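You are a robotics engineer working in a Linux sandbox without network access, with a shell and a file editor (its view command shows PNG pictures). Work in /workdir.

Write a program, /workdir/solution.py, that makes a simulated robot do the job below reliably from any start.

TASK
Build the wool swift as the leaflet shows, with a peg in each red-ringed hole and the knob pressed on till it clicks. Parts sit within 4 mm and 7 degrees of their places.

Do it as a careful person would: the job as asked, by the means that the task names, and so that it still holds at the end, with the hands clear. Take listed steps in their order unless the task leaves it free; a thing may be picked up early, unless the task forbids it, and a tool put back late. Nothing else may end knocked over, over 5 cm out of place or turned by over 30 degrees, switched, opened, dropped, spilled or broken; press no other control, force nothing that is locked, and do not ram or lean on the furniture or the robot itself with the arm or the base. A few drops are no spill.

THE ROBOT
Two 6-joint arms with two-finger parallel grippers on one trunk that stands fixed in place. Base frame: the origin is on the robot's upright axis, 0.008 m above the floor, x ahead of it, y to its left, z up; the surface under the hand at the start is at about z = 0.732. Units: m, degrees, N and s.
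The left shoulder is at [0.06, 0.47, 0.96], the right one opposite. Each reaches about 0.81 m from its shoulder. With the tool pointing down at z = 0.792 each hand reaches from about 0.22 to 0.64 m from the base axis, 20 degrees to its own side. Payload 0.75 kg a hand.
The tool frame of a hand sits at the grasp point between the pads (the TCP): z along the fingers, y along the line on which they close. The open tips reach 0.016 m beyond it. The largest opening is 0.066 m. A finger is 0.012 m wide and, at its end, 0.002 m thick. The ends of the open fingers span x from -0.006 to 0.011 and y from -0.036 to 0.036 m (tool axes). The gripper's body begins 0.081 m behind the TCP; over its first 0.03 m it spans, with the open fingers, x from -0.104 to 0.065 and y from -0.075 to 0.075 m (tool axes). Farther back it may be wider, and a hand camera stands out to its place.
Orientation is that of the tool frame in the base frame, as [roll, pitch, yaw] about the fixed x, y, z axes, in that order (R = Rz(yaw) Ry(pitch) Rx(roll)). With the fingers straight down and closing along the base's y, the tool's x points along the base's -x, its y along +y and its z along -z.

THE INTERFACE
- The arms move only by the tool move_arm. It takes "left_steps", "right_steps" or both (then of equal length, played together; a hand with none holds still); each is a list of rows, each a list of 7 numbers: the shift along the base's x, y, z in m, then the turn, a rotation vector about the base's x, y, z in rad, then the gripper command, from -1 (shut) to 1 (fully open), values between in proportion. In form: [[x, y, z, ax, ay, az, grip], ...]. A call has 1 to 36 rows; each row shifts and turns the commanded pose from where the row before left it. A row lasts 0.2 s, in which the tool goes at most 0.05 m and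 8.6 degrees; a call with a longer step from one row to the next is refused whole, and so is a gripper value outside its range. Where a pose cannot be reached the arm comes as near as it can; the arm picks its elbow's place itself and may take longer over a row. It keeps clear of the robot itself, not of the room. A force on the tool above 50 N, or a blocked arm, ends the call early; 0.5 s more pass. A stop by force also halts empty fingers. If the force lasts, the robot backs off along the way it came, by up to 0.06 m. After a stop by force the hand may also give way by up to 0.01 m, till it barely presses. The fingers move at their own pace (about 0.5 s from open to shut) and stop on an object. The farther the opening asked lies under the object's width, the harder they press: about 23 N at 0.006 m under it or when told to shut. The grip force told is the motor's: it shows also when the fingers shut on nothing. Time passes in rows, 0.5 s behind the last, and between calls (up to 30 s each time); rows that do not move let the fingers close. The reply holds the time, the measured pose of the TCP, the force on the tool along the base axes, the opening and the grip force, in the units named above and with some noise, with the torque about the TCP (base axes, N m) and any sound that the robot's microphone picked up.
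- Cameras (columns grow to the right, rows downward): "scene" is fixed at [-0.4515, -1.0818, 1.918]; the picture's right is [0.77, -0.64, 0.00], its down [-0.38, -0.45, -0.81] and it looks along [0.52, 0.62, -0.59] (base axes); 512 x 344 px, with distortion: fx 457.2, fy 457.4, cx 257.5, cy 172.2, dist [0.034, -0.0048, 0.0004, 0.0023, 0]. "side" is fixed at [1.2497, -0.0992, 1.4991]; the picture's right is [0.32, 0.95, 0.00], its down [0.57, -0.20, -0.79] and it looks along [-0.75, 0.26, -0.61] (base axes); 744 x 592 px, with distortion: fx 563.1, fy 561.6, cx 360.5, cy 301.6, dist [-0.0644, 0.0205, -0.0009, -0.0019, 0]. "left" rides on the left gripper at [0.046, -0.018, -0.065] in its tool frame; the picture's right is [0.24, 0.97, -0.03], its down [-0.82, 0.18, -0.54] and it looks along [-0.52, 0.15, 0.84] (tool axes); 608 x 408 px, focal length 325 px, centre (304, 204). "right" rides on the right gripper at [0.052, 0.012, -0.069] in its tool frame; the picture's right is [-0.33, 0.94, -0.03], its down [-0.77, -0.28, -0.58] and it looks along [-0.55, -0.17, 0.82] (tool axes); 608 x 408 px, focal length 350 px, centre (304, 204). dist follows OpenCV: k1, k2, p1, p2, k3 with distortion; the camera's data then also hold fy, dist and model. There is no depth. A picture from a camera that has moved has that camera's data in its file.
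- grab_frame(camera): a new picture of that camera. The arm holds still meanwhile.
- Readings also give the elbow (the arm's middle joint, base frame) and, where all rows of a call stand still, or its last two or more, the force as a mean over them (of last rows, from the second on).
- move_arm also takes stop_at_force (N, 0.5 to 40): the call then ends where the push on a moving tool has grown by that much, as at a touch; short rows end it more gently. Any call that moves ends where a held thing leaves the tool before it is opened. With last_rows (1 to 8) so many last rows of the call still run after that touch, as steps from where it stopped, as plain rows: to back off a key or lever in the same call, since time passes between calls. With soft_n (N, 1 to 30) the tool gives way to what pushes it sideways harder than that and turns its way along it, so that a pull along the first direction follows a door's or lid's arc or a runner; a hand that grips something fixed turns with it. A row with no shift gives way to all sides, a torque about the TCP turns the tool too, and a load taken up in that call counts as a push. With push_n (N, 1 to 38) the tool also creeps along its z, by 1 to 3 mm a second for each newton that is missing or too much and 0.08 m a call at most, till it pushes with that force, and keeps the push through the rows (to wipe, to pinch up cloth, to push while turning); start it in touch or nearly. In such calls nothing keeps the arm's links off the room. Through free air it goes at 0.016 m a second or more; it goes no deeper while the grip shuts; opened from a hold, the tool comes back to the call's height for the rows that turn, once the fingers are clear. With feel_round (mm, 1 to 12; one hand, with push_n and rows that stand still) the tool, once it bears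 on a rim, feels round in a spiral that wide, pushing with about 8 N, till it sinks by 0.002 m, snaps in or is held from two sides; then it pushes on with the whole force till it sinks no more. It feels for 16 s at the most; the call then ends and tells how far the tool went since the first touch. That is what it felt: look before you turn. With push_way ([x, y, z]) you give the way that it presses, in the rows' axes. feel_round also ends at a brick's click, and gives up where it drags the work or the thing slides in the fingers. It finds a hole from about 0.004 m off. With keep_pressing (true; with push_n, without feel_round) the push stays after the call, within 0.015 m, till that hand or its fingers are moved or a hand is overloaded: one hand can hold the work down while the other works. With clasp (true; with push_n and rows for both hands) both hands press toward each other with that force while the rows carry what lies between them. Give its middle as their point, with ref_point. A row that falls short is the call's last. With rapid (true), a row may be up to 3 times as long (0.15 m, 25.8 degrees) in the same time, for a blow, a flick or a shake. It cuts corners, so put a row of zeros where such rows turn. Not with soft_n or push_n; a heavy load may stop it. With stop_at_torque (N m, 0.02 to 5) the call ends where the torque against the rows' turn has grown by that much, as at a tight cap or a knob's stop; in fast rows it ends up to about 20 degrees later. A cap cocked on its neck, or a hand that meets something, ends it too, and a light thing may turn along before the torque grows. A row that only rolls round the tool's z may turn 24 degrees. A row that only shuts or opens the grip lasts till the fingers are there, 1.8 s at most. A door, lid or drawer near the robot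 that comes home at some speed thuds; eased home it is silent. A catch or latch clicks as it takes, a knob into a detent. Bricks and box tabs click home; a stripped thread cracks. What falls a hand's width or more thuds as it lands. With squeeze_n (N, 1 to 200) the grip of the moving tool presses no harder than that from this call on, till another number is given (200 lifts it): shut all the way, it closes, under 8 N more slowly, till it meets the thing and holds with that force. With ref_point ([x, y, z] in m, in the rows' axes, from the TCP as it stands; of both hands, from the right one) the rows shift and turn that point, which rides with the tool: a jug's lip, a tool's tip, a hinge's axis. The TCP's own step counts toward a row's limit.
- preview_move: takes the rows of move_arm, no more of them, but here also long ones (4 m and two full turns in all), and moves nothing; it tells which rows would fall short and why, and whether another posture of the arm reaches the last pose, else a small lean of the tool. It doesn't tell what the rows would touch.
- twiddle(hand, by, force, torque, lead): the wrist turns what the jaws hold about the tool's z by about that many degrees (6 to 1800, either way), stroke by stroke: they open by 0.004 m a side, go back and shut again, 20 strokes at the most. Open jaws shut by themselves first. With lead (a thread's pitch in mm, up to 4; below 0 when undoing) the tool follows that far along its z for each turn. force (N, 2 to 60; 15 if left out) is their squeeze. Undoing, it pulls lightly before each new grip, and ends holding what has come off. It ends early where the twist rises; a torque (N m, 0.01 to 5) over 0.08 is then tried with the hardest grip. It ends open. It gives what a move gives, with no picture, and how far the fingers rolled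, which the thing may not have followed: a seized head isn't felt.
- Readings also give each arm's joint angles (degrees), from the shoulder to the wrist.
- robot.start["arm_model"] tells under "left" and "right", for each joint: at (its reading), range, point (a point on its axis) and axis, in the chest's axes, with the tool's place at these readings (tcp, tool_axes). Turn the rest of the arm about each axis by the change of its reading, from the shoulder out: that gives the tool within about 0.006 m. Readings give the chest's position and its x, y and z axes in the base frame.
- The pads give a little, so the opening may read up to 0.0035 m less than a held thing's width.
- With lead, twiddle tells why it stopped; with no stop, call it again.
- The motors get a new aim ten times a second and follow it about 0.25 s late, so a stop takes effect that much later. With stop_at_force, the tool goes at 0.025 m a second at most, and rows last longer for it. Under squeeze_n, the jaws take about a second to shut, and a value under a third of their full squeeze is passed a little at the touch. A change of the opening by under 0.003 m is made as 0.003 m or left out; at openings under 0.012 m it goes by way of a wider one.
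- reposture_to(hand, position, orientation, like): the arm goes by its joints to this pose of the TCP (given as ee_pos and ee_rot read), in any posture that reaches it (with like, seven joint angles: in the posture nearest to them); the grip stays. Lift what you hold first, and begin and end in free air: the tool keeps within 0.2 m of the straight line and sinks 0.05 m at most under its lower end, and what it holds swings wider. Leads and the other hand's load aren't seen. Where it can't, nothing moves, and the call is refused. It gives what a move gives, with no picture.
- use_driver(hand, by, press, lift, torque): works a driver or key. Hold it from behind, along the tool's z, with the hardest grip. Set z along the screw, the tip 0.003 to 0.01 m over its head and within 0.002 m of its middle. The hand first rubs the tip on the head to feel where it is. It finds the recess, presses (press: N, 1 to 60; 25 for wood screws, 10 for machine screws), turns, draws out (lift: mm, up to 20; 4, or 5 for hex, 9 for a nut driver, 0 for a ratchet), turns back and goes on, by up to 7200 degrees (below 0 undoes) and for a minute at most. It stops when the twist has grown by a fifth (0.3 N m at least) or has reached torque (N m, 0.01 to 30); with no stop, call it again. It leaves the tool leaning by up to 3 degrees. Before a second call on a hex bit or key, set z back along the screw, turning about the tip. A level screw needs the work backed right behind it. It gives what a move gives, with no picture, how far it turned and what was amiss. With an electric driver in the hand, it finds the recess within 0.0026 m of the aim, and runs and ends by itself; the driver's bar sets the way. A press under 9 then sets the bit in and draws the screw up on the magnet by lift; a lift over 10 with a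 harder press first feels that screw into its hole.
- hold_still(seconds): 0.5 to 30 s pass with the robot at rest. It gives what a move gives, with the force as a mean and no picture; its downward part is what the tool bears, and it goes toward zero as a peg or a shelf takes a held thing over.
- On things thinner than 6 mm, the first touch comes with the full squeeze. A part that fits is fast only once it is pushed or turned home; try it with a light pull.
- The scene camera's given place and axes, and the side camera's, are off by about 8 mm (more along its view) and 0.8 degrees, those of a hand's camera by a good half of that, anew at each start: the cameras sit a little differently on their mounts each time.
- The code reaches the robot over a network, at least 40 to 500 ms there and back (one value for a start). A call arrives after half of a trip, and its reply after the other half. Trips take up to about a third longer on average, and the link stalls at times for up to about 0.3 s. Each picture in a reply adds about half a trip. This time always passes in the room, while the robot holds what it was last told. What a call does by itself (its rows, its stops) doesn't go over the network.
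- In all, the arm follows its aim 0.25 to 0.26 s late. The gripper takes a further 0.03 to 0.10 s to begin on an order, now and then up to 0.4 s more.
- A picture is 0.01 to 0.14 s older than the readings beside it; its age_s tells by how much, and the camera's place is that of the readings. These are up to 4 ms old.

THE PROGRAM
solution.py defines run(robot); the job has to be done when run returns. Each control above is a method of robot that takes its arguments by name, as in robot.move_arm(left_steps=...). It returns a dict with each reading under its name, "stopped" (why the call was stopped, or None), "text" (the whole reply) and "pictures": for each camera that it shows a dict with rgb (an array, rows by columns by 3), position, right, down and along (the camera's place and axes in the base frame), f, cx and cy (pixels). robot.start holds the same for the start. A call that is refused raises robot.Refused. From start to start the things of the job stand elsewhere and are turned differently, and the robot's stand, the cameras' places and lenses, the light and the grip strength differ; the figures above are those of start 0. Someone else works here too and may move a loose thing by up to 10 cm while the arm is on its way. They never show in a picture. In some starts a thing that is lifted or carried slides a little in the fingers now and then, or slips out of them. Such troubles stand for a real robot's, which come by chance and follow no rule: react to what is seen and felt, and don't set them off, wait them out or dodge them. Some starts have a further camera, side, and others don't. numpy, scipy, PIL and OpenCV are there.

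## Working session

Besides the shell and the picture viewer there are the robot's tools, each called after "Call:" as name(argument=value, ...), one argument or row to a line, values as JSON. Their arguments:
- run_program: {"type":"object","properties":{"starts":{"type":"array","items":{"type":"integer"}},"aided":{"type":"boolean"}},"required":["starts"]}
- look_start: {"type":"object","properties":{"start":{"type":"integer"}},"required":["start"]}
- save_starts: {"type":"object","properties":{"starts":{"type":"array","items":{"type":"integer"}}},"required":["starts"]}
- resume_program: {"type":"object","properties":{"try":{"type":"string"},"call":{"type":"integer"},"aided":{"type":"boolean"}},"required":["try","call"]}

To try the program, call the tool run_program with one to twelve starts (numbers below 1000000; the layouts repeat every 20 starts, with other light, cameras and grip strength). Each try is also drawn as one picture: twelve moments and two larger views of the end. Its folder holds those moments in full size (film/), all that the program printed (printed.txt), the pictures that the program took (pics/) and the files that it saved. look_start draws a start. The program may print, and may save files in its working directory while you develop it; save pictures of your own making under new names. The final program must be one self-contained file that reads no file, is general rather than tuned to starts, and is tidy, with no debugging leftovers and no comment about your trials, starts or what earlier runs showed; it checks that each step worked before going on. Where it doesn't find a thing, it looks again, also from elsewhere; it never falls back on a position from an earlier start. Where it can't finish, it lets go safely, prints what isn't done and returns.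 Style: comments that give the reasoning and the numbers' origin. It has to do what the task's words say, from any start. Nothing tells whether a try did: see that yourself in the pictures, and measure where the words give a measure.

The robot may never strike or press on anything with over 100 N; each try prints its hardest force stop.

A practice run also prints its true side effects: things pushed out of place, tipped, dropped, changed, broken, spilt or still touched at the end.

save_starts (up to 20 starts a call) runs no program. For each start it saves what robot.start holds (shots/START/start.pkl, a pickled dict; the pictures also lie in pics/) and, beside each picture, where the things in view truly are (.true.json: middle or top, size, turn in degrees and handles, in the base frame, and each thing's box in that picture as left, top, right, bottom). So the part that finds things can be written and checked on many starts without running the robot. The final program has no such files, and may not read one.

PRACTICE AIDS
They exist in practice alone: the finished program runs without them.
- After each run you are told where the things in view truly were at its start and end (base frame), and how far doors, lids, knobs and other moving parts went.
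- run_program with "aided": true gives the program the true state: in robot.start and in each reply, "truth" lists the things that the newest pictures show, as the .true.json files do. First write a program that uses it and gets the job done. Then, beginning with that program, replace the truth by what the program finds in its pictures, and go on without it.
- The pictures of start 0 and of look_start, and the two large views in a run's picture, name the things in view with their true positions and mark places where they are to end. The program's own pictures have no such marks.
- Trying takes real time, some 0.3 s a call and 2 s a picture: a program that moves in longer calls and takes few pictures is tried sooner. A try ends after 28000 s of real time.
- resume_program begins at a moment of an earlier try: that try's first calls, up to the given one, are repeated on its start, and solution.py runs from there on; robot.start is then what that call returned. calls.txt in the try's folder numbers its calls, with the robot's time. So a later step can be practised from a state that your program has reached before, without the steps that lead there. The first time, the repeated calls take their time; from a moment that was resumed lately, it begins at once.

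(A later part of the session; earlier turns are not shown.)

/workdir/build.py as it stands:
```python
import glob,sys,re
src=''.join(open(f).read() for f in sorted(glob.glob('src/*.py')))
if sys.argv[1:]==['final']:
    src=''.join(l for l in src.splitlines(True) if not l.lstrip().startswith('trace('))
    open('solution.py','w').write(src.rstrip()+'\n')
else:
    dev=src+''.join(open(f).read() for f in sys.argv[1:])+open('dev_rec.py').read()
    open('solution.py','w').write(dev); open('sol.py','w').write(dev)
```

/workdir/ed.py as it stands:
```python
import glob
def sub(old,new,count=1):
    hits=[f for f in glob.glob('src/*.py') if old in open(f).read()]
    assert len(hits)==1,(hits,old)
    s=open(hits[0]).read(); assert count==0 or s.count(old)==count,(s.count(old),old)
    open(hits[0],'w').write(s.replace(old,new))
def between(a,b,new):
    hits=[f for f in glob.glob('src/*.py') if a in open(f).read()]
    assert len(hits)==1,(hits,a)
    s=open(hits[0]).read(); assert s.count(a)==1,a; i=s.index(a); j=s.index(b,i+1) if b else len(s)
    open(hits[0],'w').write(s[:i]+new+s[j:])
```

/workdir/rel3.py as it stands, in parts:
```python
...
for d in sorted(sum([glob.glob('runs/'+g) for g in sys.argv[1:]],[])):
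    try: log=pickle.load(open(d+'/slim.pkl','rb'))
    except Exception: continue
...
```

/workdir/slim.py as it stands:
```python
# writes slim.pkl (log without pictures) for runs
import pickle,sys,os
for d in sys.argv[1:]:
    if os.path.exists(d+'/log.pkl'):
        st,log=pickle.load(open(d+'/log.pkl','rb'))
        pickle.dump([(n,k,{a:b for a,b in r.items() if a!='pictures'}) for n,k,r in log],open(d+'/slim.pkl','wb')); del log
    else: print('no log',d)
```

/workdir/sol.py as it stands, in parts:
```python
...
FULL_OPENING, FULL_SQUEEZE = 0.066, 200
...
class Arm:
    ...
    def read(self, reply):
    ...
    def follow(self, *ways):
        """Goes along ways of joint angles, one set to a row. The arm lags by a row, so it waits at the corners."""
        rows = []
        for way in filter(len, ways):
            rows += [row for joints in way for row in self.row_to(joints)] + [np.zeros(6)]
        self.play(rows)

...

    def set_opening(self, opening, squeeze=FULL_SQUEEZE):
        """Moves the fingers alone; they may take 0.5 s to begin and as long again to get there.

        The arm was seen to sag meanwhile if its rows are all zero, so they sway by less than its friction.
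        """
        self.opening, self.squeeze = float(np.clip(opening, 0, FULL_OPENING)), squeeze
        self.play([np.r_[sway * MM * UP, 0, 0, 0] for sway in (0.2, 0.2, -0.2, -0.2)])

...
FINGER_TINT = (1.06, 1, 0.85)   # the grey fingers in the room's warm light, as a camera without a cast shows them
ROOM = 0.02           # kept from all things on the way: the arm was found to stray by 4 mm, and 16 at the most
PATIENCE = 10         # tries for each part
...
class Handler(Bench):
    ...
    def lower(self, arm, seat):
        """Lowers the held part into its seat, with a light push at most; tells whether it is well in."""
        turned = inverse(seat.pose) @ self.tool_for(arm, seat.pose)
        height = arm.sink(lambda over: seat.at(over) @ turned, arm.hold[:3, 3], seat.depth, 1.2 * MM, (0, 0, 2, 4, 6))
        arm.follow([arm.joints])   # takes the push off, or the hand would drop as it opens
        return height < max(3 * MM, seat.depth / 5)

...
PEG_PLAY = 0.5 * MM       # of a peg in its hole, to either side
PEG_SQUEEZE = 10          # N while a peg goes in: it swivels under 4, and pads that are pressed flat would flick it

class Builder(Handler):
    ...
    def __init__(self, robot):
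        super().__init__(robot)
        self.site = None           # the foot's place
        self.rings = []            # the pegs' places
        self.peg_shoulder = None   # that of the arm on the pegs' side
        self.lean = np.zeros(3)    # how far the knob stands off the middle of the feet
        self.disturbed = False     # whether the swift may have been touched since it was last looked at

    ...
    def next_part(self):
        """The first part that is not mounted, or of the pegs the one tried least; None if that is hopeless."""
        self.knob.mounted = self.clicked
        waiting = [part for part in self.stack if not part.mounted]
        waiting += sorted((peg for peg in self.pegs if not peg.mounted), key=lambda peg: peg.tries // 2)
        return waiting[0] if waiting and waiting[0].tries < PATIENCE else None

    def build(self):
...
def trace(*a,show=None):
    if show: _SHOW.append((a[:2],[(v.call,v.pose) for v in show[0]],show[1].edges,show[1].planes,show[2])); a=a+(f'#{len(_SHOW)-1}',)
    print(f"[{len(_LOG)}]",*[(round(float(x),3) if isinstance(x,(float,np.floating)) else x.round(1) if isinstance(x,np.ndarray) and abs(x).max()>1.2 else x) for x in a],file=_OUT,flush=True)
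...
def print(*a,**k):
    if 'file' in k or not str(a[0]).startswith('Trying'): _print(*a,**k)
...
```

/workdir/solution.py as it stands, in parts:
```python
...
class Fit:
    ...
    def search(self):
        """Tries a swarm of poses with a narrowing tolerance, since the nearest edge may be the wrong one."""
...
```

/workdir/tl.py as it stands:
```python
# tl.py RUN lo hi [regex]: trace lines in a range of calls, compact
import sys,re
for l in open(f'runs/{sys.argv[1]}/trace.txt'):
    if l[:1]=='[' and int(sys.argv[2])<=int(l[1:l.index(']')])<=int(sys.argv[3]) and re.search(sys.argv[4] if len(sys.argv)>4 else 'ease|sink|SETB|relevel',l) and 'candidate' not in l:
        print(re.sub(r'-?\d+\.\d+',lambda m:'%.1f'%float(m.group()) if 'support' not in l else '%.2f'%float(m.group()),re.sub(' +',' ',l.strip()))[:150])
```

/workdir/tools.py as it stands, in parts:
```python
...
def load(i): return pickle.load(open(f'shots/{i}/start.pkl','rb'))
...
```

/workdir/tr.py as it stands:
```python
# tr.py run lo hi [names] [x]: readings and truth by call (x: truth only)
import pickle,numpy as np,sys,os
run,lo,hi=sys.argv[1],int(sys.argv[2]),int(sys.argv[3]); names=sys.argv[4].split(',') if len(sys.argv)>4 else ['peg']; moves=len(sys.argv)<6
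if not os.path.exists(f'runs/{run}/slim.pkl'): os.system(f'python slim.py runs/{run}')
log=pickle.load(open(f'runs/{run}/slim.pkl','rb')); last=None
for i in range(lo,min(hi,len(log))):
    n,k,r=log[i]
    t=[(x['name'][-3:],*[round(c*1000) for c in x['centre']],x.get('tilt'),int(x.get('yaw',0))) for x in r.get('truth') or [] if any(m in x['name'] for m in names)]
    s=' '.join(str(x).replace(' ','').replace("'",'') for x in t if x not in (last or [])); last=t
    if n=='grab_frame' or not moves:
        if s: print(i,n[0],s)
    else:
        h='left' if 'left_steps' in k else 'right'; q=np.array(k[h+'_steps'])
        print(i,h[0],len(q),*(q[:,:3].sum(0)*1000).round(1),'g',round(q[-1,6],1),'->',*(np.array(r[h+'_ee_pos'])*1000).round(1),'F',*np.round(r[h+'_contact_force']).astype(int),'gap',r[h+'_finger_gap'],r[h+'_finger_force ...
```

Call:
run_program(
  starts=[240,241,243,246,249,251,252,253,256,259],
  aided=true,
)

```text
start 240: the program ran to its end; ended at 1129 s after 772 calls; force stops 0; side effects: none; picture: runs/046_start240/film.png
truly, at the start (base frame, m): swift foot middle [0.421, -0.043, 0.753], turned -8.0 degrees; cross foot middle [0.384, 0.237, 0.753], turned 170.0 degrees; steel spindle middle [0.339, -0.23, 0.774], turned 174.0 degrees; nylon bush middle [0.373, -0.31, 0.749], turned -36.0 degrees; swift arm middle [0.35, 0.335, 0.751], turned -161.0 degrees; swift arm middle [0.366, 0.427, 0.751], turned -162.0 degrees; skein peg middle [0.456, -0.243, 0.794], turned -178.0 degrees; skein peg middle [0.532, -0.237, 0.794], turned 43.0 degrees; skein peg middle [0.462, -0.31, 0.794], turned -59.0 degrees; skein peg middle [0.538, -0.303, 0.794], turned 146.0 degrees; red knob middle [0.577, -0.16, 0.753], turned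 172.0 degrees; green work board middle [0.389, 0.02, 0.747], turned -85.0 degrees; green shorts middle [0.679, 0.167, 0.764], its own corners (two of the hem, then the upper outer ends) [[0.731, 0.132, 0.733], [0.701, 0.239, 0.733], [0.722, 0.258, 0.757], [0.774, 0.133, 0.736]], the middle of its top edge [0.68, 0.253, 0.777], 20% lying open
truly, at the end (base frame, m): swift foot middle [0.378, -0.042, 0.753], turned 60.0 degrees; cross foot middle [0.379, -0.042, 0.753], turned 150.0 degrees; steel spindle middle [0.378, -0.042, 0.778], turned -92.0 degrees; nylon bush middle [0.379, -0.042, 0.772], turned 95.0 degrees; swift arm middle [0.379, -0.042, 0.789], turned 100.0 degrees; swift arm middle [0.379, -0.042, 0.789], turned 10.0 degrees; skein peg middle [0.272, -0.06, 0.838], turned -136.0 degrees; skein peg middle [0.398, -0.148, 0.838], turned 88.0 degrees; skein peg middle [0.36, 0.065, 0.838], turned -65.0 degrees; skein peg middle [0.485, -0.024, 0.838], turned 130.0 degrees; red knob middle [0.378, -0.042, 0.813], turned -45.0 degrees
The swift is built.

start 241: the program ran to its end; ended at 1223 s after 789 calls; force stops 0; side effects: none; picture: runs/046_start241/film.png
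truly, at the start (base frame, m): swift foot middle [0.387, 0.004, 0.767], turned -119.0 degrees; cross foot middle [0.462, 0.272, 0.767], turned -166.0 degrees; steel spindle middle [0.407, -0.227, 0.789], turned 38.0 degrees; nylon bush middle [0.595, -0.186, 0.764], turned 86.0 degrees; swift arm middle [0.432, 0.322, 0.766], turned -167.0 degrees; swift arm middle [0.388, 0.443, 0.766], turned 173.0 degrees; skein peg middle [0.55, -0.226, 0.809], turned -83.0 degrees; skein peg middle [0.626, -0.217, 0.809], turned -19.0 degrees; skein peg middle [0.558, -0.292, 0.809], turned 66.0 degrees; skein peg middle [0.629, -0.313, 0.808], turned -146.0 degrees; red knob middle [0.436, -0.316, 0.768], turned 59.0 degrees; green work board middle [0.476, 0.036, 0.762], turned -83.0 degrees; folded blue top middle [0.832, -0.342, 0.784]; folded blue top middle [0.837, -0.349, 0.759]
truly, at the end (base frame, m): swift foot middle [0.403, 0.0, 0.767], turned -120.0 degrees; cross foot middle [0.403, 0.0, 0.767], turned 150.0 degrees; steel spindle middle [0.403, 0.0, 0.793], turned 116.0 degrees; nylon bush middle [0.403, 0.0, 0.787], turned -127.0 degrees; swift arm middle [0.404, 0.0, 0.804], turned 101.0 degrees; swift arm middle [0.404, 0.001, 0.804], turned 11.0 degrees; skein peg middle [0.297, -0.019, 0.853], turned -60.0 degrees; skein peg middle [0.425, -0.106, 0.853], turned -43.0 degrees; skein peg middle [0.383, 0.106, 0.853], turned 66.0 degrees; skein peg middle [0.511, 0.021, 0.853], turned -152.0 degrees; red knob middle [0.404, 0.0, 0.827], turned 153.0 degrees
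The swift is built.

start 243: the program ran to its end; ended at 1328 s after 820 calls; force stops 0; side effects: none; picture: runs/046_start243/film.png
truly, at the start (base frame, m): swift foot middle [0.563, 0.009, 0.755], turned 145.0 degrees; cross foot middle [0.499, 0.272, 0.755], turned -175.0 degrees; steel spindle middle [0.379, -0.213, 0.777], turned 147.0 degrees; nylon bush middle [0.495, -0.376, 0.751], turned 51.0 degrees; swift arm middle [0.488, 0.319, 0.753], turned -174.0 degrees; swift arm middle [0.508, 0.469, 0.751], turned 172.0 degrees; skein peg middle [0.519, -0.24, 0.797], turned 158.0 degrees; skein peg middle [0.596, -0.243, 0.797], turned 77.0 degrees; skein peg middle [0.517, -0.308, 0.797], turned 49.0 degrees; skein peg middle [0.594, -0.31, 0.797], turned 68.0 degrees; red knob middle [0.424, -0.122, 0.756], turned 52.0 degrees; green work board middle [0.483, 0.032, 0.749], turned -92.0 degrees
truly, at the end (base frame, m): swift foot middle [0.417, 0.059, 0.755], turned 71.0 degrees; cross foot middle [0.417, 0.059, 0.755], turned 161.0 degrees; steel spindle middle [0.417, 0.059, 0.781], turned 114.0 degrees; nylon bush middle [0.417, 0.059, 0.775], turned 39.0 degrees; swift arm middle [0.417, 0.06, 0.792], turned 110.0 degrees; swift arm middle [0.417, 0.06, 0.792], turned 20.0 degrees; skein peg middle [0.519, 0.097, 0.842], turned -105.0 degrees; skein peg middle [0.454, -0.043, 0.842], turned 97.0 degrees; skein peg middle [0.38, 0.163, 0.842], turned 38.0 degrees; skein peg middle [0.314, 0.022, 0.842], turned 43.0 degrees; red knob middle [0.417, 0.06, 0.816], turned 132.0 degrees
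The swift is built.

start 246: the program ran to its end; ended at 1494 s after 772 calls; force stops 0; side effects: none; picture: runs/046_start246/film.png
truly, at the start (base frame, m): swift foot middle [0.411, 0.025, 0.751], turned 178.0 degrees; cross foot middle [0.475, 0.211, 0.751], turned 170.0 degrees; steel spindle middle [0.377, -0.273, 0.772], turned 95.0 degrees; nylon bush middle [0.533, -0.227, 0.747], turned 141.0 degrees; swift arm middle [0.482, 0.266, 0.749], turned 168.0 degrees; swift arm middle [0.497, 0.401, 0.749], turned -10.0 degrees; skein peg middle [0.491, -0.28, 0.792], turned -78.0 degrees; skein peg middle [0.569, -0.262, 0.791], turned 14.0 degrees; skein peg middle [0.486, -0.346, 0.792], turned -94.0 degrees; skein peg middle [0.561, -0.352, 0.792], turned 134.0 degrees; red knob middle [0.362, -0.437, 0.742], turned -83.0 degrees; green work board middle [0.468, -0.012, 0.745], turned -94.0 degrees
truly, at the end (base frame, m): swift foot middle [0.4, -0.04, 0.751], turned -120.0 degrees; cross foot middle [0.4, -0.04, 0.751], turned 150.0 degrees; steel spindle middle [0.4, -0.041, 0.776], turned 74.0 degrees; nylon bush middle [0.4, -0.041, 0.77], turned -58.0 degrees; swift arm middle [0.4, -0.041, 0.787], turned 101.0 degrees; swift arm middle [0.401, -0.041, 0.787], turned -169.0 degrees; skein peg middle [0.296, -0.061, 0.836], turned -43.0 degrees; skein peg middle [0.42, -0.147, 0.836], turned 33.0 degrees; skein peg middle [0.38, 0.064, 0.836], turned -100.0 degrees; skein peg middle [0.506, -0.021, 0.835], turned 120.0 degrees; red knob middle [0.401, -0.041, 0.81], turned -84.0 degrees
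The swift is built.

start 249: the program ran to its end; ended at 1368 s after 817 calls; force stops 0; side effects: none; picture: runs/046_start249/film.png
truly, at the start (base frame, m): swift foot middle [0.595, 0.137, 0.759], turned 32.0 degrees; cross foot middle [0.544, 0.267, 0.759], turned -5.0 degrees; steel spindle middle [0.457, -0.237, 0.781], turned -116.0 degrees; nylon bush middle [0.676, -0.125, 0.756], turned 159.0 degrees; swift arm middle [0.539, 0.401, 0.758], turned -1.0 degrees; swift arm middle [0.564, 0.341, 0.758], turned 177.0 degrees; skein peg middle [0.555, -0.242, 0.8], turned -101.0 degrees; skein peg middle [0.657, -0.238, 0.801], turned 132.0 degrees; skein peg middle [0.58, -0.303, 0.801], turned -91.0 degrees; skein peg middle [0.656, -0.305, 0.801], turned -91.0 degrees; red knob middle [0.527, -0.329, 0.76], turned -18.0 degrees; green work board middle [0.545, 0.03, 0.754], turned -91.0 degrees
truly, at the end (base frame, m): swift foot middle [0.477, -0.002, 0.759], turned -131.0 degrees; cross foot middle [0.477, -0.002, 0.759], turned -41.0 degrees; steel spindle middle [0.477, -0.001, 0.785], turned -59.0 degrees; nylon bush middle [0.477, -0.002, 0.778], turned 162.0 degrees; swift arm middle [0.476, -0.001, 0.796], turned -90.0 degrees; swift arm middle [0.476, -0.002, 0.795], turned 180.0 degrees; skein peg middle [0.476, 0.107, 0.844], turned -12.0 degrees; skein peg middle [0.476, -0.108, 0.844], turned 125.0 degrees; skein peg middle [0.368, -0.001, 0.844], turned -9.0 degrees; skein peg middle [0.583, -0.002, 0.845], turned -90.0 degrees; red knob middle [0.476, -0.001, 0.819], turned -35.0 degrees
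The cross foot slipped out of the fingers.
The dark arm slipped out of the fingers.
The swift is built.

start 251: the program ran to its end; ended at 1365 s after 792 calls; force stops 0; side effects: none; picture: runs/046_start251/film.png
truly, at the start (base frame, m): swift foot middle [0.484, 0.023, 0.763], turned -112.0 degrees; cross foot middle [0.378, 0.357, 0.763], turned -177.0 degrees; steel spindle middle [0.325, -0.114, 0.783], turned 49.0 degrees; nylon bush middle [0.543, -0.06, 0.759], turned -49.0 degrees; swift arm middle [0.378, 0.412, 0.761], turned 179.0 degrees; swift arm middle [0.346, 0.579, 0.758], turned 50.0 degrees; skein peg middle [0.437, -0.13, 0.803], turned -86.0 degrees; skein peg middle [0.511, -0.125, 0.803], turned 23.0 degrees; skein peg middle [0.441, -0.195, 0.803], turned -71.0 degrees; skein peg middle [0.515, -0.19, 0.803], turned 155.0 degrees; red knob middle [0.29, -0.039, 0.763], turned 24.0 degrees; green work board middle [0.379, 0.126, 0.757], turned -86.0 degrees
truly, at the end (base frame, m): swift foot middle [0.401, 0.061, 0.763], turned -120.0 degrees; cross foot middle [0.4, 0.061, 0.763], turned 150.0 degrees; steel spindle middle [0.4, 0.061, 0.787], turned 94.0 degrees; nylon bush middle [0.4, 0.061, 0.781], turned -18.0 degrees; swift arm middle [0.4, 0.06, 0.798], turned 99.0 degrees; swift arm middle [0.4, 0.061, 0.798], turned 9.0 degrees; skein peg middle [0.297, 0.043, 0.845], turned -124.0 degrees; skein peg middle [0.417, -0.043, 0.845], turned 21.0 degrees; skein peg middle [0.383, 0.164, 0.845], turned -97.0 degrees; skein peg middle [0.503, 0.078, 0.845], turned 133.0 degrees; red knob middle [0.4, 0.061, 0.821], turned -52.0 degrees; green work board middle [0.379, 0.126, 0.757], turned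 -86.0 degrees; green shorts middle [0.673, 0.265, 0.774], its own corners (two of the hem, then the upper outer ends) [[0.724, 0.229, 0.743], [0.697, 0.337, 0.744], [0.719, 0.355, 0.768], [0.767, 0.229, 0.747]], the middle of its top edge [0.676, 0.351, 0.788], 20% lying open
The swift is built.

start 252: the program ran to its end; ended at 1116 s after 763 calls; force stops 0; side effects: none; picture: runs/046_start252/film.png
truly, at the start (base frame, m): swift foot middle [0.348, 0.038, 0.767], turned 85.0 degrees; cross foot middle [0.488, 0.252, 0.767], turned 171.0 degrees; steel spindle middle [0.398, -0.226, 0.789], turned -70.0 degrees; nylon bush middle [0.449, -0.166, 0.763], turned 112.0 degrees; swift arm middle [0.485, 0.323, 0.765], turned 170.0 degrees; swift arm middle [0.548, 0.433, 0.765], turned 4.0 degrees; skein peg middle [0.513, -0.25, 0.809], turned -90.0 degrees; skein peg middle [0.59, -0.251, 0.809], turned -161.0 degrees; skein peg middle [0.513, -0.317, 0.809], turned -90.0 degrees; skein peg middle [0.59, -0.318, 0.809], turned -180.0 degrees; red knob middle [0.466, -0.222, 0.767], turned 89.0 degrees; green work board middle [0.471, 0.019, 0.761], turned -90.0 degrees
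truly, at the end (base frame, m): swift foot middle [0.407, -0.003, 0.767], turned 59.0 degrees; cross foot middle [0.406, -0.003, 0.767], turned 149.0 degrees; steel spindle middle [0.407, -0.003, 0.792], turned -91.0 degrees; nylon bush middle [0.407, -0.003, 0.786], turned -180.0 degrees; swift arm middle [0.407, -0.003, 0.803], turned 102.0 degrees; swift arm middle [0.407, -0.003, 0.803], turned 11.0 degrees; skein peg middle [0.301, -0.024, 0.853], turned -47.0 degrees; skein peg middle [0.429, -0.109, 0.853], turned 171.0 degrees; skein peg middle [0.386, 0.103, 0.853], turned -90.0 degrees; skein peg middle [0.513, 0.017, 0.853], turned 157.0 degrees; red knob middle [0.407, -0.003, 0.827], turned 99.0 degrees
The swift is built.

start 253: the program ran to its end; ended at 1332 s after 818 calls; force stops 0; side effects: none; picture: runs/046_start253/film.png
truly, at the start (base frame, m): swift foot middle [0.424, 0.102, 0.757], turned -1.0 degrees; cross foot middle [0.466, 0.363, 0.757], turned -10.0 degrees; steel spindle middle [0.421, -0.128, 0.78], turned 35.0 degrees; nylon bush middle [0.613, -0.003, 0.753], turned -148.0 degrees; swift arm middle [0.505, 0.429, 0.755], turned -1.0 degrees; swift arm middle [0.516, 0.565, 0.755], turned 162.0 degrees; skein peg middle [0.515, -0.162, 0.8], turned -122.0 degrees; skein peg middle [0.621, -0.153, 0.801], turned -71.0 degrees; skein peg middle [0.541, -0.223, 0.801], turned -20.0 degrees; skein peg middle [0.621, -0.223, 0.801], turned 52.0 degrees; red knob middle [0.533, -0.096, 0.758], turned -80.0 degrees; green work board middle [0.497, 0.126, 0.751], turned -90.0 degrees
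truly, at the end (base frame, m): swift foot middle [0.427, 0.02, 0.757], turned -120.0 degrees; cross foot middle [0.427, 0.02, 0.757], turned -31.0 degrees; steel spindle middle [0.427, 0.02, 0.784], turned 113.0 degrees; nylon bush middle [0.427, 0.019, 0.777], turned -82.0 degrees; swift arm middle [0.426, 0.02, 0.795], turned -80.0 degrees; swift arm middle [0.426, 0.019, 0.795], turned -170.0 degrees; skein peg middle [0.315, -0.001, 0.846], turned -106.0 degrees; skein peg middle [0.446, -0.091, 0.846], turned -103.0 degrees; skein peg middle [0.407, 0.13, 0.846], turned -43.0 degrees; skein peg middle [0.537, 0.039, 0.847], turned 42.0 degrees; red knob middle [0.426, 0.019, 0.82], turned -43.0 degrees; green work board middle [0.497, 0.126, 0.751], turned -90.0 degrees
The swift is built.

start 256: the program ran to its end; ended at 1371 s after 945 calls; force stops 0; side effects: none; picture: runs/046_start256/film.png
truly, at the start (base frame, m): swift foot middle [0.462, -0.069, 0.764], turned 73.0 degrees; cross foot middle [0.493, 0.144, 0.764], turned -16.0 degrees; steel spindle middle [0.386, -0.334, 0.785], turned 82.0 degrees; nylon bush middle [0.32, -0.388, 0.76], turned -118.0 degrees; swift arm middle [0.5, 0.216, 0.762], turned -8.0 degrees; swift arm middle [0.607, 0.322, 0.758], turned -9.0 degrees; skein peg middle [0.497, -0.37, 0.805], turned -137.0 degrees; skein peg middle [0.572, -0.378, 0.805], turned 23.0 degrees; skein peg middle [0.489, -0.436, 0.805], turned 29.0 degrees; skein peg middle [0.565, -0.444, 0.805], turned 27.0 degrees; red knob middle [0.492, -0.54, 0.755], turned -165.0 degrees; green work board middle [0.483, -0.1, 0.758], turned -96.0 degrees
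truly, at the end (base frame, m): swift foot middle [0.428, -0.038, 0.764], turned 50.0 degrees; cross foot middle [0.428, -0.038, 0.764], turned -40.0 degrees; steel spindle middle [0.428, -0.038, 0.789], turned 179.0 degrees; nylon bush middle [0.429, -0.038, 0.783], turned -146.0 degrees; swift arm middle [0.428, -0.038, 0.8], turned -88.0 degrees; swift arm middle [0.428, -0.038, 0.8], turned 2.0 degrees; skein peg middle [0.319, -0.042, 0.848], turned -164.0 degrees; skein peg middle [0.432, -0.145, 0.849], turned 16.0 degrees; skein peg middle [0.424, 0.07, 0.849], turned 37.0 degrees; skein peg middle [0.535, -0.035, 0.85], turned 21.0 degrees; red knob middle [0.428, -0.038, 0.823], turned 160.0 degrees; green work board middle [0.483, -0.1, 0.758], turned -96.0 degrees
The swift is built.

start 259: the program ran to its end; ended at 2395 s after 1501 calls; force stops 0; side effects: swift peg1 is still touched; picture: runs/046_start259/film.png
truly, at the start (base frame, m): swift foot middle [0.457, 0.122, 0.762], turned -99.0 degrees; cross foot middle [0.328, 0.325, 0.762], turned -179.0 degrees; steel spindle middle [0.3, -0.164, 0.783], turned -123.0 degrees; nylon bush middle [0.344, -0.119, 0.758], turned -168.0 degrees; swift arm middle [0.347, 0.405, 0.76], turned 167.0 degrees; swift arm middle [0.369, 0.539, 0.757], turned -155.0 degrees; skein peg middle [0.415, -0.18, 0.803], turned -121.0 degrees; skein peg middle [0.491, -0.174, 0.803], turned -86.0 degrees; skein peg middle [0.42, -0.246, 0.803], turned 74.0 degrees; skein peg middle [0.496, -0.24, 0.803], turned 16.0 degrees; red knob middle [0.324, -0.355, 0.753], turned -78.0 degrees; green work board middle [0.353, 0.082, 0.756], turned -86.0 degrees; green shorts middle [0.654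, 0.223, 0.773], its own corners (two of the hem, then the upper outer ends) [[0.705, 0.187, 0.742], [0.677, 0.295, 0.742], [0.698, 0.314, 0.767], [0.748, 0.188, 0.746]], the middle of its top edge [0.655, 0.309, 0.787], 20% lying open
truly, at the end (base frame, m): swift foot middle [0.372, 0.054, 0.762], turned -131.0 degrees; cross foot middle [0.372, 0.055, 0.762], turned 139.0 degrees; steel spindle middle [0.372, 0.055, 0.787], turned -52.0 degrees; nylon bush middle [0.373, 0.055, 0.781], turned -108.0 degrees; swift arm middle [0.372, 0.055, 0.798], turned 87.0 degrees; swift arm middle [0.372, 0.055, 0.798], turned 178.0 degrees; skein peg middle [0.264, 0.059, 0.849], turned -19.0 degrees; skein peg middle [0.361, -0.134, 0.759], turned -88.0 degrees; skein peg middle [0.314, 0.096, 0.779], turned -33.0 degrees; skein peg middle [0.479, 0.05, 0.847], turned -88.0 degrees; red knob middle [0.372, 0.055, 0.821], turned -108.0 degrees; green work board middle [0.353, 0.082, 0.756], turned -86.0 degrees; green shorts middle [0.654, 0.223, 0.773], its own corners (two of the hem, then the upper outer ends) [[0.705, 0.187, 0.742], [0.677, 0.295, 0.742], [0.698, 0.314, 0.767], [0.748, 0.188, 0.746]], the middle of its top edge [0.655, 0.309, 0.787], 19% lying open; yellow long-sleeved top middle [0.672, -0.073, 0.77], its own corners (two of the hem, then the upper outer ends) [[0.644, -0.156, 0.743], [0.59, -0.019, 0.745], [0.659, 0.022, 0.751], [0.692, -0.068, 0.745]], the middle of its top edge [0.709, -0.043, 0.765], 17% lying open
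ALLS: raise _Cut()
                                                    ^^^^^^^^^^^^
<run_path>._Cut
```

```bash
cd /workdir && export OMP_NUM_THREADS=1; python slim.py runs/046* >/dev/null 2>&1; for d in runs/046*; do echo == $d $(tail -1 $d/trace.txt | cut -c1-60); grep -e SETBACK -e REPLY -e DROPPED $d/trace.txt | grep -v snap | cut -c1-110 | head -14; done; python rel3.py '046*' | cut -c1-200 | head -12
```

```text
== runs/046_start240 [772] real time 2347.884 cpu 181.113
== runs/046_start241 [789] real time 2541.443 cpu 272.404
[101] SETBACK the cross foot has moved
== runs/046_start243 [820] real time 2785.234 cpu 176.959
== runs/046_start246 [772] real time 3034.39 cpu 282.322
== runs/046_start249 [817] real time 3116.702 cpu 530.502
[126] REPLY move_arm stopped in row 5 (left hand): the held thing left the tool; the commanded pose is now the
[126] SETBACK the left arm did not get there: stopped in row 5 (left hand): the held thing left the tool; the 
[127] DROPPED cross foot
[351] REPLY move_arm stopped in row 6 (left hand): the held thing left the tool; the commanded pose is now the
[351] SETBACK the left arm did not get there: stopped in row 6 (left hand): the held thing left the tool; the 
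[352] DROPPED dark arm
== runs/046_start251 [792] real time 3180.86 cpu 393.07
[101] SETBACK the cross foot has moved
== runs/046_start252 [763] real time 2272.16 cpu 174.908
== runs/046_start253 [818] real time 3193.318 cpu 424.551
[177] SETBACK no grip takes the bush to its seat
[239] SETBACK the light arm has moved
== runs/046_start256 [945] real time 3211.896 cpu 285.842
== runs/046_start259 [1501] real time 4389.64 cpu 466.75
[684] REPLY move_arm None ['heard: thud']
[962] SETBACK the peg 1 cannot be drawn out from under the swift
[1045] REPLY move_arm None ['heard: thud']
[1131] SETBACK the peg 2 does not go in
[1382] SETBACK the peg 4 cannot be drawn out from under the swift
[1395] SETBACK the peg 1 cannot be drawn out from under the swift
[1410] SETBACK the peg 1 cannot be drawn out from under the swift
unsteadied -9..-1:0/1  -1..0:0/5  0..0.5:0/4  0.5..1:0/13  1..1.5:0/14  1.5..2:0/2  2..2.5:0/1  2.5..3.5:0/0  3.5..6:0/0  6..12:0/0  12..30:0/0
 kt<=2 -9..-1:0/1  -1..0:0/5  0..0.5:0/3  0.5..1:0/12  1..1.5:0/14  1.5..2:0/2  2..2.5:0/1  2.5..3.5:0/0  3.5..6:0/0  6..12:0/0  12..30:0/0
steadied -9..-1:0/0  -1..0:0/0  0..0.5:0/0  0.5..1:0/0  1..1.5:0/0  1.5..2:0/0  2..2.5:0/0  2.5..3.5:0/0  3.5..6:0/0  6..12:0/0  12..30:0/0
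dark 0..1:0/20  1..2:0/20
tilt 0..1:0/22  1..2:0/16  2..3:0/2  3..4:0/0  4..5:0/0
kt 0..1:0/26  1..2:0/11  2..3:0/1  3..4:0/1  4..5:0/1  5..6:0/0
grip 0..8:0/0  8..15:0/40  15..40:0/0
run start call steadied dark drop tilt kt own other grip dxyz
[]
[]
```

```bash
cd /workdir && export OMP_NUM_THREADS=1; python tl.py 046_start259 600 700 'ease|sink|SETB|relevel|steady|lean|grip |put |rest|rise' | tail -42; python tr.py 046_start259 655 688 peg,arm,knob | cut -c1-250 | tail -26
```

```text
[600] rise [ 0.2 -0.2 -3. ]
[601] rise [-0.2 0.2 -3.1]
[602] rise [-0.2 0.2 -3.1]
[603] rise [-0.8 0.6 -3.1]
[604] rise [-1.5 1.1 -3.2]
[605] rise [-1.8 1.3 -3. ]
[606] rise [-1.5 1.2 -2. ]
[607] rise [-1.5 1.3 -1. ]
[608] rise [ 0.1 -0.3 3.5]
[614] relevel -0.2
[616] ease to go 1.7 sunk 0.0 off [0.2 0.3] wanted 1.8 tilt 0.6 drift -0.1
[621] ease to go 0.2 sunk 0.3 off [0.4 0.3] wanted -0.0 tilt 0.2 drift -0.2
[634] lean [-0.4 0.0 0. ]
[638] grip peg 3 right at [ 0. 0. 50.] lean 35.0 play 26.0 take [ 15. 34.2 97.9 50.2 45.8 -99.7]
[648] put [52. 51.6 54. -6.4 42.5 12.7]
[654] steady peg 3 cost 5.0 [ 76.6 22. 112.6 -33.8 32.1 97. ]
[659] rest [-0.7 -0.8 6.2]
[660] rest [-0.1 -2.6 6.3]
[661] rest [ 0. -3.1 6.2]
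[662] rest [ 0.3 -2.6 5.8]
[663] rest [ 0.3 -2.1 5.5]
[664] rest [-0. -1. 4.5]
[665] rest [ 0.1 -0.9 4.4]
[666] rest [0.1 1.2 2.7]
[667] rest [0.4 1. 2.4]
[668] rest [-0.3 2.2 1.4]
[669] rest [0.3 2.8 0.3]
[670] rest [ 0.6 3.4 -0.2]
[677] sink 0 13.9 [-0.3 -0.1] [-6.1, -6.5, 2.2]
[678] sink 0 11.7 [-0.7 -0.1] [-5.5, -7.8, 1.1]
[679] sink 0 11.9 [-1.1 -0.7] [1.3, 2.5, 3.7]
[680] sink 0 11.8 [-1.2 -1.0] [-1.3, -1.0, 3.5]
[681] sink 2 10.3 [-0.3 1.3] [2.0, 2.9, 2.3]
[682] sink 4 1.5 [1.4 3.6] [-10.7, -15.4, 0.8]
[683] sink 0 0.7 [0.3 1.6] [-8.8, -12.2, 2.4]
[685] rise [ 0.8 7.4 -3.6]
[686] rise [ 0.9 4.8 -1.6]
[687] rise [-0. 3. -0.3]
[688] rise [-0.3 2.2 0.4]
[694] relevel -0.3
[696] ease to go 7.3 sunk -0.0 off [-0.2 -0.2] wanted 7.3 tilt 3.5 drift 0.6
660 l 1 0.1 0.9 -0.9 g -1.0 -> 219.5 53.3 828.8 F 1 -6 1 gap 0.0 21.0  
661 l 1 -0.0 1.0 -0.8 g -1.0 -> 219.8 53.8 828.4 F 0 -4 1 gap 0.0 20.2  
662 l 1 -0.1 0.9 -0.9 g -1.0 -> 219.8 54.3 828.1 F 0 -6 1 gap 0.0 20.9  
663 l 1 -0.0 0.8 -0.8 g -1.0 -> 219.5 55.3 827.1 F 1 -6 0 gap 0.0 20.3  
664 l 1 0.2 0.9 -0.8 g -1.0 -> 219.6 55.4 827.0 F 0 -6 2 gap 0.0 20.4  
665 l 1 0.2 1.2 -0.9 g -1.0 -> 219.7 57.5 825.3 F 0 -6 1 gap 0.0 21.0  
666 l 1 0.3 0.6 -0.9 g -1.0 -> 220.0 57.4 825.0 F 1 -6 2 gap 0.0 20.5  
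667 l 1 0.2 0.7 -0.9 g -1.0 -> 219.4 58.6 824.0 F 1 -6 1 gap 0.0 20.4  
668 l 1 0.4 0.4 -0.8 g -1.0 -> 220.1 59.2 822.9 F 0 -6 0 gap 0.0 21.2  
669 l 1 0.2 0.3 -0.9 g -1.0 -> 220.5 59.9 822.4 F 0 -6 0 gap 0.0 21.0  (arm,371,55,798,1,180) (peg,264,55,846,1,-28)
672 r 2 2.5 0.5 -6.2 g -1.0 -> 479.6 47.0 864.5 F -9 -12 1 gap 0.0112 12.3  (peg,475,55,862,0,-21)
673 r 1 1.9 -1.1 -1.2 g -1.0 -> 480.7 46.8 864.8 F -5 -6 2 gap 0.0112 11.7  (peg,476,55,862,0,-21)
674 r 1 0.6 -0.1 0.3 g -1.0 -> 481.6 46.4 863.9 F -6 -8 1 gap 0.0112 12.5  (peg,477,54,861,0,-21)
675 r 1 1.0 0.9 8.9 g -1.0 -> 482.6 47.0 864.8 F -2 -3 0 gap 0.0112 11.3  (peg,477,55,862,1,-21)
676 r 1 -0.6 -0.9 -11.9 g -1.0 -> 482.7 46.7 864.0 F -6 -6 2 gap 0.0112 12.1  (peg,478,55,861,1,-21)
677 r 1 -0.1 -0.0 -1.5 g -1.0 -> 483.2 46.7 861.8 F -6 -8 1 gap 0.0112 11.7  (peg,478,54,859,1,-21)
678 r 1 -0.3 0.1 -2.6 g -1.0 -> 483.5 47.2 861.9 F 1 2 4 gap 0.0112 11.7  (peg,264,56,846,1,-28) (peg,478,55,859,1,-21)
679 r 1 -0.7 -0.5 -1.7 g -1.0 -> 483.7 47.2 861.8 F -1 -1 4 gap 0.0112 11.6  (arm,371,55,798,1,-180)
680 r 1 -1.0 -0.2 9.9 g -1.0 -> 483.0 45.5 860.4 F 2 3 2 gap 0.0112 12.1  (arm,371,55,798,1,180) (peg,264,56,846,1,-29) (peg,478,53,858,0,-21)
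681 r 1 -2.0 -0.8 -14.9 g -1.0 -> 481.7 44.1 851.8 F -11 -15 1 gap 0.0112 11.8  (arm,371,55,798,1,179) (peg,264,57,846,1,-30) (peg,476,52,848,1,-22)
682 r 1 2.4 3.8 -0.2 g -1.0 -> 482.7 45.7 850.9 F -9 -12 2 gap 0.0112 11.7  (peg,264,56,846,1,-29) (peg,477,53,848,1,-22)
683 r 2 2.2 -0.1 20.0 g -1.0 -> 484.7 47.6 856.1 F -2 -1 -2 gap 0.0114 10.3 thud (arm,372,55,799,4,90) (arm,372,56,800,2,180) (peg,518,220,763,94,153) (peg,371,163,846,2,48) (peg,480,55,853,1,-25) (nob,372,56,822,1,-107)
684 l 1 -0.3 -1.9 4.2 g -1.0 -> 220.5 63.5 821.5 F -1 7 -1 gap 0.0 20.6  (arm,372,57,798,0,87) (arm,372,57,798,1,177) (peg,523,212,763,95,-44) (peg,339,103,801,118,-64) (peg,480,55,853,3,-28) (nob,371,59,821,4,-115)
685 l 1 -0.5 -2.4 1.4 g -1.0 -> 220.5 61.0 823.5 F -1 8 -2 gap 0.0 20.5  (arm,372,57,798,0,178) (peg,315,98,779,90,-33)
686 l 1 -0.2 -1.1 0.9 g -1.0 -> 219.6 59.2 824.8 F -1 8 -1 gap 0.0 21.0  
687 l 1 0.1 -0.9 0.7 g -1.0 -> 219.3 58.4 825.5 F -1 8 -1 gap 0.0 20.6  
```

```bash
cd /workdir && export OMP_NUM_THREADS=1 && python tl.py 046_start259 1000 1050 'ease|sink|SETB|relevel|steady|lean|grip |put |rest|rise' | tail -22; python tr.py 046_start259 1036 1047 peg,arm,knob | cut -c1-250 | tail -10; python - <<'E'
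import numpy as np
np.set_printoptions(precision=1,suppress=True,linewidth=150)
R=np.load('v/rel3.npy'); print(R[(R[:,7]>1)|(R[:,6]>1)|(R[:,5]<0)][:,:10])
E
```

```text
[1002] put [ 42.7 26.4 121.4 96.5 49.8 36.6]
[1010] steady peg 2 cost inf None
[1017] ease to go 16.4 sunk 0.0 off [-0.5 -0.3] wanted 16.3 tilt 4.1 drift 0.2
[1021] ease to go 15.8 sunk 0.0 off [-0.8 -0.2] wanted 15.1 tilt 3.6 drift 0.4
[1024] ease to go 14.4 sunk 0.0 off [-0.9 1.1] wanted 14.5 tilt 2.9 drift 0.5
[1027] ease to go 12.1 sunk -0.7 off [0.9 1.3] wanted 13.9 tilt 2.2 drift -0.4
[1034] ease to go 12.2 sunk 0.1 off [ 3. -1.2] wanted 10.9 tilt 1.6 drift -0.9
[1038] ease to go 13.1 sunk 0.0 off [ 0.8 -1.2] wanted 9.7 tilt 1.7 drift 0.1
[1041] ease to go 13.4 sunk 0.0 off [ 0.6 -1.1] wanted 9.1 tilt 1.5 drift 0.1
[1044] ease to go 12.3 sunk 1.8 off [ 2. -1.2] wanted 8.5 tilt 0.6 drift -1.7
1036 g (arm,372,55,798,0,90) (arm,372,55,798,1,-179) (peg,267,54,858,2,-4) (peg,371,-51,847,0,-48) (peg,314,98,779,91,-33) (peg,478,56,849,1,-28) (nob,372,55,821,0,-115)
1038 l 1 0.1 0.2 -2.0 g -1.0 -> 274.7 66.1 857.9 F 3 -2 1 gap 0.0112 11.8  (peg,267,54,857,1,-4) (peg,314,98,780,92,-34) (peg,478,56,850,1,-28)
1041 l 1 -0.5 -0.0 -1.6 g -1.0 -> 274.1 65.4 855.4 F 4 -3 -1 gap 0.0112 11.7  (arm,371,55,799,3,-179) (peg,266,53,854,1,-4) (peg,372,-51,847,0,-48) (peg,314,98,781,96,-35) (peg,476,56,853,3,-28) (nob,371,55,821,0,-115)
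1044 l 5 1.3 -2.4 29.6 g -1.0 -> 273.0 66.4 874.8 F 4 -2 -7 gap 0.0112 11.7 thud (arm,372,56,798,0,87) (arm,372,56,798,0,177) (peg,265,55,874,2,-4) (peg,345,-75,760,88,-77) (peg,314,96,779,90,-33) (peg,469,137,759,89,172) (nob,372,56,821,1,-109)
1045 g (peg,361,-134,759,89,-87) (peg,468,137,759,89,170)
1046 r 6 19.3 -27.5 35.2 g 1.0 -> 186.0 19.9 930.8 F 3 16 0 gap 0.066 0.1  (peg,265,54,874,2,-4) (peg,361,-134,759,89,-88)
[[ 46.  243.  441.    0.    0.   -0.4   1.    1.    0.    0. ]
 [ 46.  243.  571.    0.    1.   -0.4   1.    2.    1.    0. ]
 [ 46.  246.  588.    0.    1.    1.4   2.    0.    0.    0. ]
 [ 46.  249.  563.    0.    0.   -0.    0.    0.    0.    0. ]
 [ 46.  249.  630.    0.    1.   -1.    0.    0.    1.    0. ]
 [ 46.  251.  536.    0.    0.   -0.    1.    0.    0.    0. ]
 [ 46.  251.  779.    0.    0.   -0.4   0.    0.    0.    0. ]
 [ 46.  253.  602.    0.    1.    1.8   2.    0.    0.    0. ]
 [ 46.  256.  658.    0.    0.    0.3   0.    3.    0.    0. ]
 [ 46.  259.  823.    0.    1.    0.8   1.    4.    0.    0. ]]
```

```bash
cd /workdir && export OMP_NUM_THREADS=1 && python - <<'E'
import glob,pickle,numpy as np
out=[]
for d in sorted(glob.glob('runs/046*')):
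    log=pickle.load(open(d+'/slim.pkl','rb'))
    S={int(l[1:l.index(']')]) for l in open(d+'/trace.txt') if l[:1]=='[' and ' sink ' in l}
    for c in S:
        if c+1 in S or c>=len(log) or log[c][0]!='move_arm': continue
        k=log[c][1]; h='left' if 'left_steps' in k else 'right'; q=np.array(k[h+'_steps'])
        if len(q)==2 and not q[1,:6].any(): out.append((q[0,2]*1e3,(log[c][2][h+'_ee_pos'][2]-log[c-1][2][h+'_ee_pos'][2])*1e3))
O=np.array(out); print(len(O))
for a,b in ((-9,8),(8,14),(14,18),(18,22),(22,60)):
    o=O[(O[:,0]>=a)&(O[:,0]<b),1]
    if len(o): print(a,b,len(o),np.percentile(o,[0,50,90,100]).round(1))
from ed import *
sub("""        arm.follow([arm.joints])   # takes the push off, or the hand would drop as it opens
""","""        arm.relax()   # or the hand would drop as it opens
""")
sub("""    def set_opening(self, opening, squeeze=FULL_SQUEEZE):
""","""    def relax(self):
        \"\"\"Takes a push off. The shoulder's command goes to the middle of its dead band; at the far edge it may jump.\"\"\"
        self.aim[1], self.heading[1] = self.joints[1], 0
        self.follow([self.joints.copy()])

    def set_opening(self, opening, squeeze=FULL_SQUEEZE):
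""")
sub("The arm was seen to sag meanwhile if","The arm sags meanwhile if")
sub("the arm was found to stray by 4 mm, and 16 at the most","the soft arm strays by 4 mm, and 16 at the most")
sub("""PEG_SQUEEZE = 10 ""","""TIME_ALLOWED = 2700       # s, twice what a build takes; beyond that, more tries would only do harm
PEG_SQUEEZE = 10 """)
sub("""        return waiting[0] if waiting and waiting[0].tries < PATIENCE else None
""","""        in_time = max(arm.reply["t"] for arm in self.arms) < self.deadline
        return waiting[0] if waiting and waiting[0].tries < PATIENCE and in_time else None
""")
sub("""        self.site = None           # the foot's place
""","""        self.deadline = robot.start["t"] + TIME_ALLOWED
        self.site = None           # the foot's place
""")
s=open('src/70_build.py').read().split('\n'); i=[k for k,l in enumerate(s) if l.startswith('TIME_ALLOWED')][0]; s[i],s[i+1]=s[i+1],s[i]; open('src/70_build.py','w').write('\n'.join(s))
print([type(log[k][2].get('t')) for k in (0,1,5)], pickle.load(open('shots/0/start.pkl','rb'))['t'])
E
python build.py && cp sol.py sol047.py && python sim.py 7 | cut -c1-200 & sleep 3; python build.py final; awk 'length>120' solution.py | wc -l; grep -n -i -E "\b(trial|runs?|starts?|tried|was|were|earlier|debug|todo)\b" solution.py | grep -E '#|"""' | cut -c1-170; wait
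```

```text
110
-9 8 72 [-1.3  0.   0.2  1.5]
8 14 24 [-0.9 -0.1  0.2  5.2]
14 18 4 [-0.4 -0.2  0.1  0.1]
18 22 6 [-0.8 -0.   2.7  5.2]
22 60 3 [-0.4 -0.2 -0.1 -0.1]
[<class 'float'>, <class 'float'>, <class 'float'>] 0.0
0
29:    """A move was not begun, because there is no safe way to make it."""
81:    """The twist for which moved(start, twist) is end."""
312:# Link lengths as robot.start["arm_model"] gives them; its third joint is a dummy.
341:        self.heading = np.zeros(6)       # which way each joint was last driven
345:        self.clicks = 0                  # how many were heard while this arm moved
626:    """A picture of a hand camera with the pose that it was taken from."""
1214:        steps = {0: 360, 90: 20, 125: 30, 155: 60, 180: 360}   # between the turns that are tried at each tilt
1355:        """A new view of some points, from another side than the earlier views and with little in the way."""
1675:                # Whatever went wrong with an earlier grip may do so again, so unlike ones are preferred.
1768:        """Passes a bar that was taken from its underside or its edge to the other hand, which takes it from its top."""
1894:        """Returns the held part to where it was taken from, which may be a hole, or else lays it on free felt."""
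1945:        self.disturbed = False     # whether the swift may have been touched since it was last looked at
1977:            for bar in (light, dark):   # both were sought by the dark one's shape, which is the light one's overturned
2034:        """The part's seat on the swift as that was last seen."""
2350:        """The first part that is not mounted, or of the pegs the one tried least; None if that is hopeless."""
7 [0.42 0.02] 59 0.7l 2.4l 0.4r 1.4r 0.6l 1.0l 0.8r 0.8r 0.2r 0.7r 0.2r Sinf S0.4 S0.9 S1.7 375 2424 172 t31 {} []
```

```bash
cd /workdir && python build.py final && python - <<'E'
import ast,collections,re
src=open('solution.py').read(); t=ast.parse(src)
for f in ast.walk(t):
    if isinstance(f,ast.FunctionDef):
        st={n.id for n in ast.walk(f) if isinstance(n,ast.Name) and isinstance(n.ctx,ast.Store)}|{h.name for h in ast.walk(f) if isinstance(h,ast.ExceptHandler) and h.name}
        ld={n.id for n in ast.walk(f) if isinstance(n,ast.Name) and isinstance(n.ctx,ast.Load)}
        if st-ld-{'_'}: print('unused',f.name,st-ld-{'_'})
c=collections.Counter(re.findall(r'\w+',src))
names=[n.name for n in ast.walk(t) if isinstance(n,(ast.FunctionDef,ast.ClassDef))]+[n.id for a in t.body if isinstance(a,ast.Assign) for x in a.targets for n in ast.walk(x) if isinstance(n,ast.Name)]
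print('once',[n for n in names if c[n]==1]); print([w for w in('open','truth','pickle','trace') if re.search(r'\b'+w+r'[\("]',src)])
import runpy; print('run' in runpy.run_path('solution.py'))
E
grep -n "self.aim\b" solution.py | cut -c1-140
```

```text
once ['run']
[]
True
350:        self.aim = self.joints.copy()
454:        step = joints - self.aim
456:        self.aim = joints
478:        self.aim, self.command = self.joints.copy(), self.read_pose.copy()
492:        aimed = self.forward(self.aim)
510:        way = self.line(self.tool_at(self.aim), goal, step)
550:        undone = np.clip(self.aim - self.joints, -DEG, DEG)
553:        self.aim = self.joints.copy()
599:        self.aim[1], self.heading[1] = self.joints[1], 0
```

```bash
cd /workdir && python build.py final && cp solution.py final047.py && grep -c "trace" solution.py; tail -8 solution.py; pgrep -fa "sim.py" ; free -m | head -2
```

```text
0

def run(robot):
    builder = Builder(robot)
    try:
        builder.build()
    except (Setback, robot.Refused) as setback:
        print(f"Cannot go on: {setback}.")
    builder.leave()
               total        used        free      shared  buff/cache   available
Mem:            3983         306        3720          13         162        3677
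```

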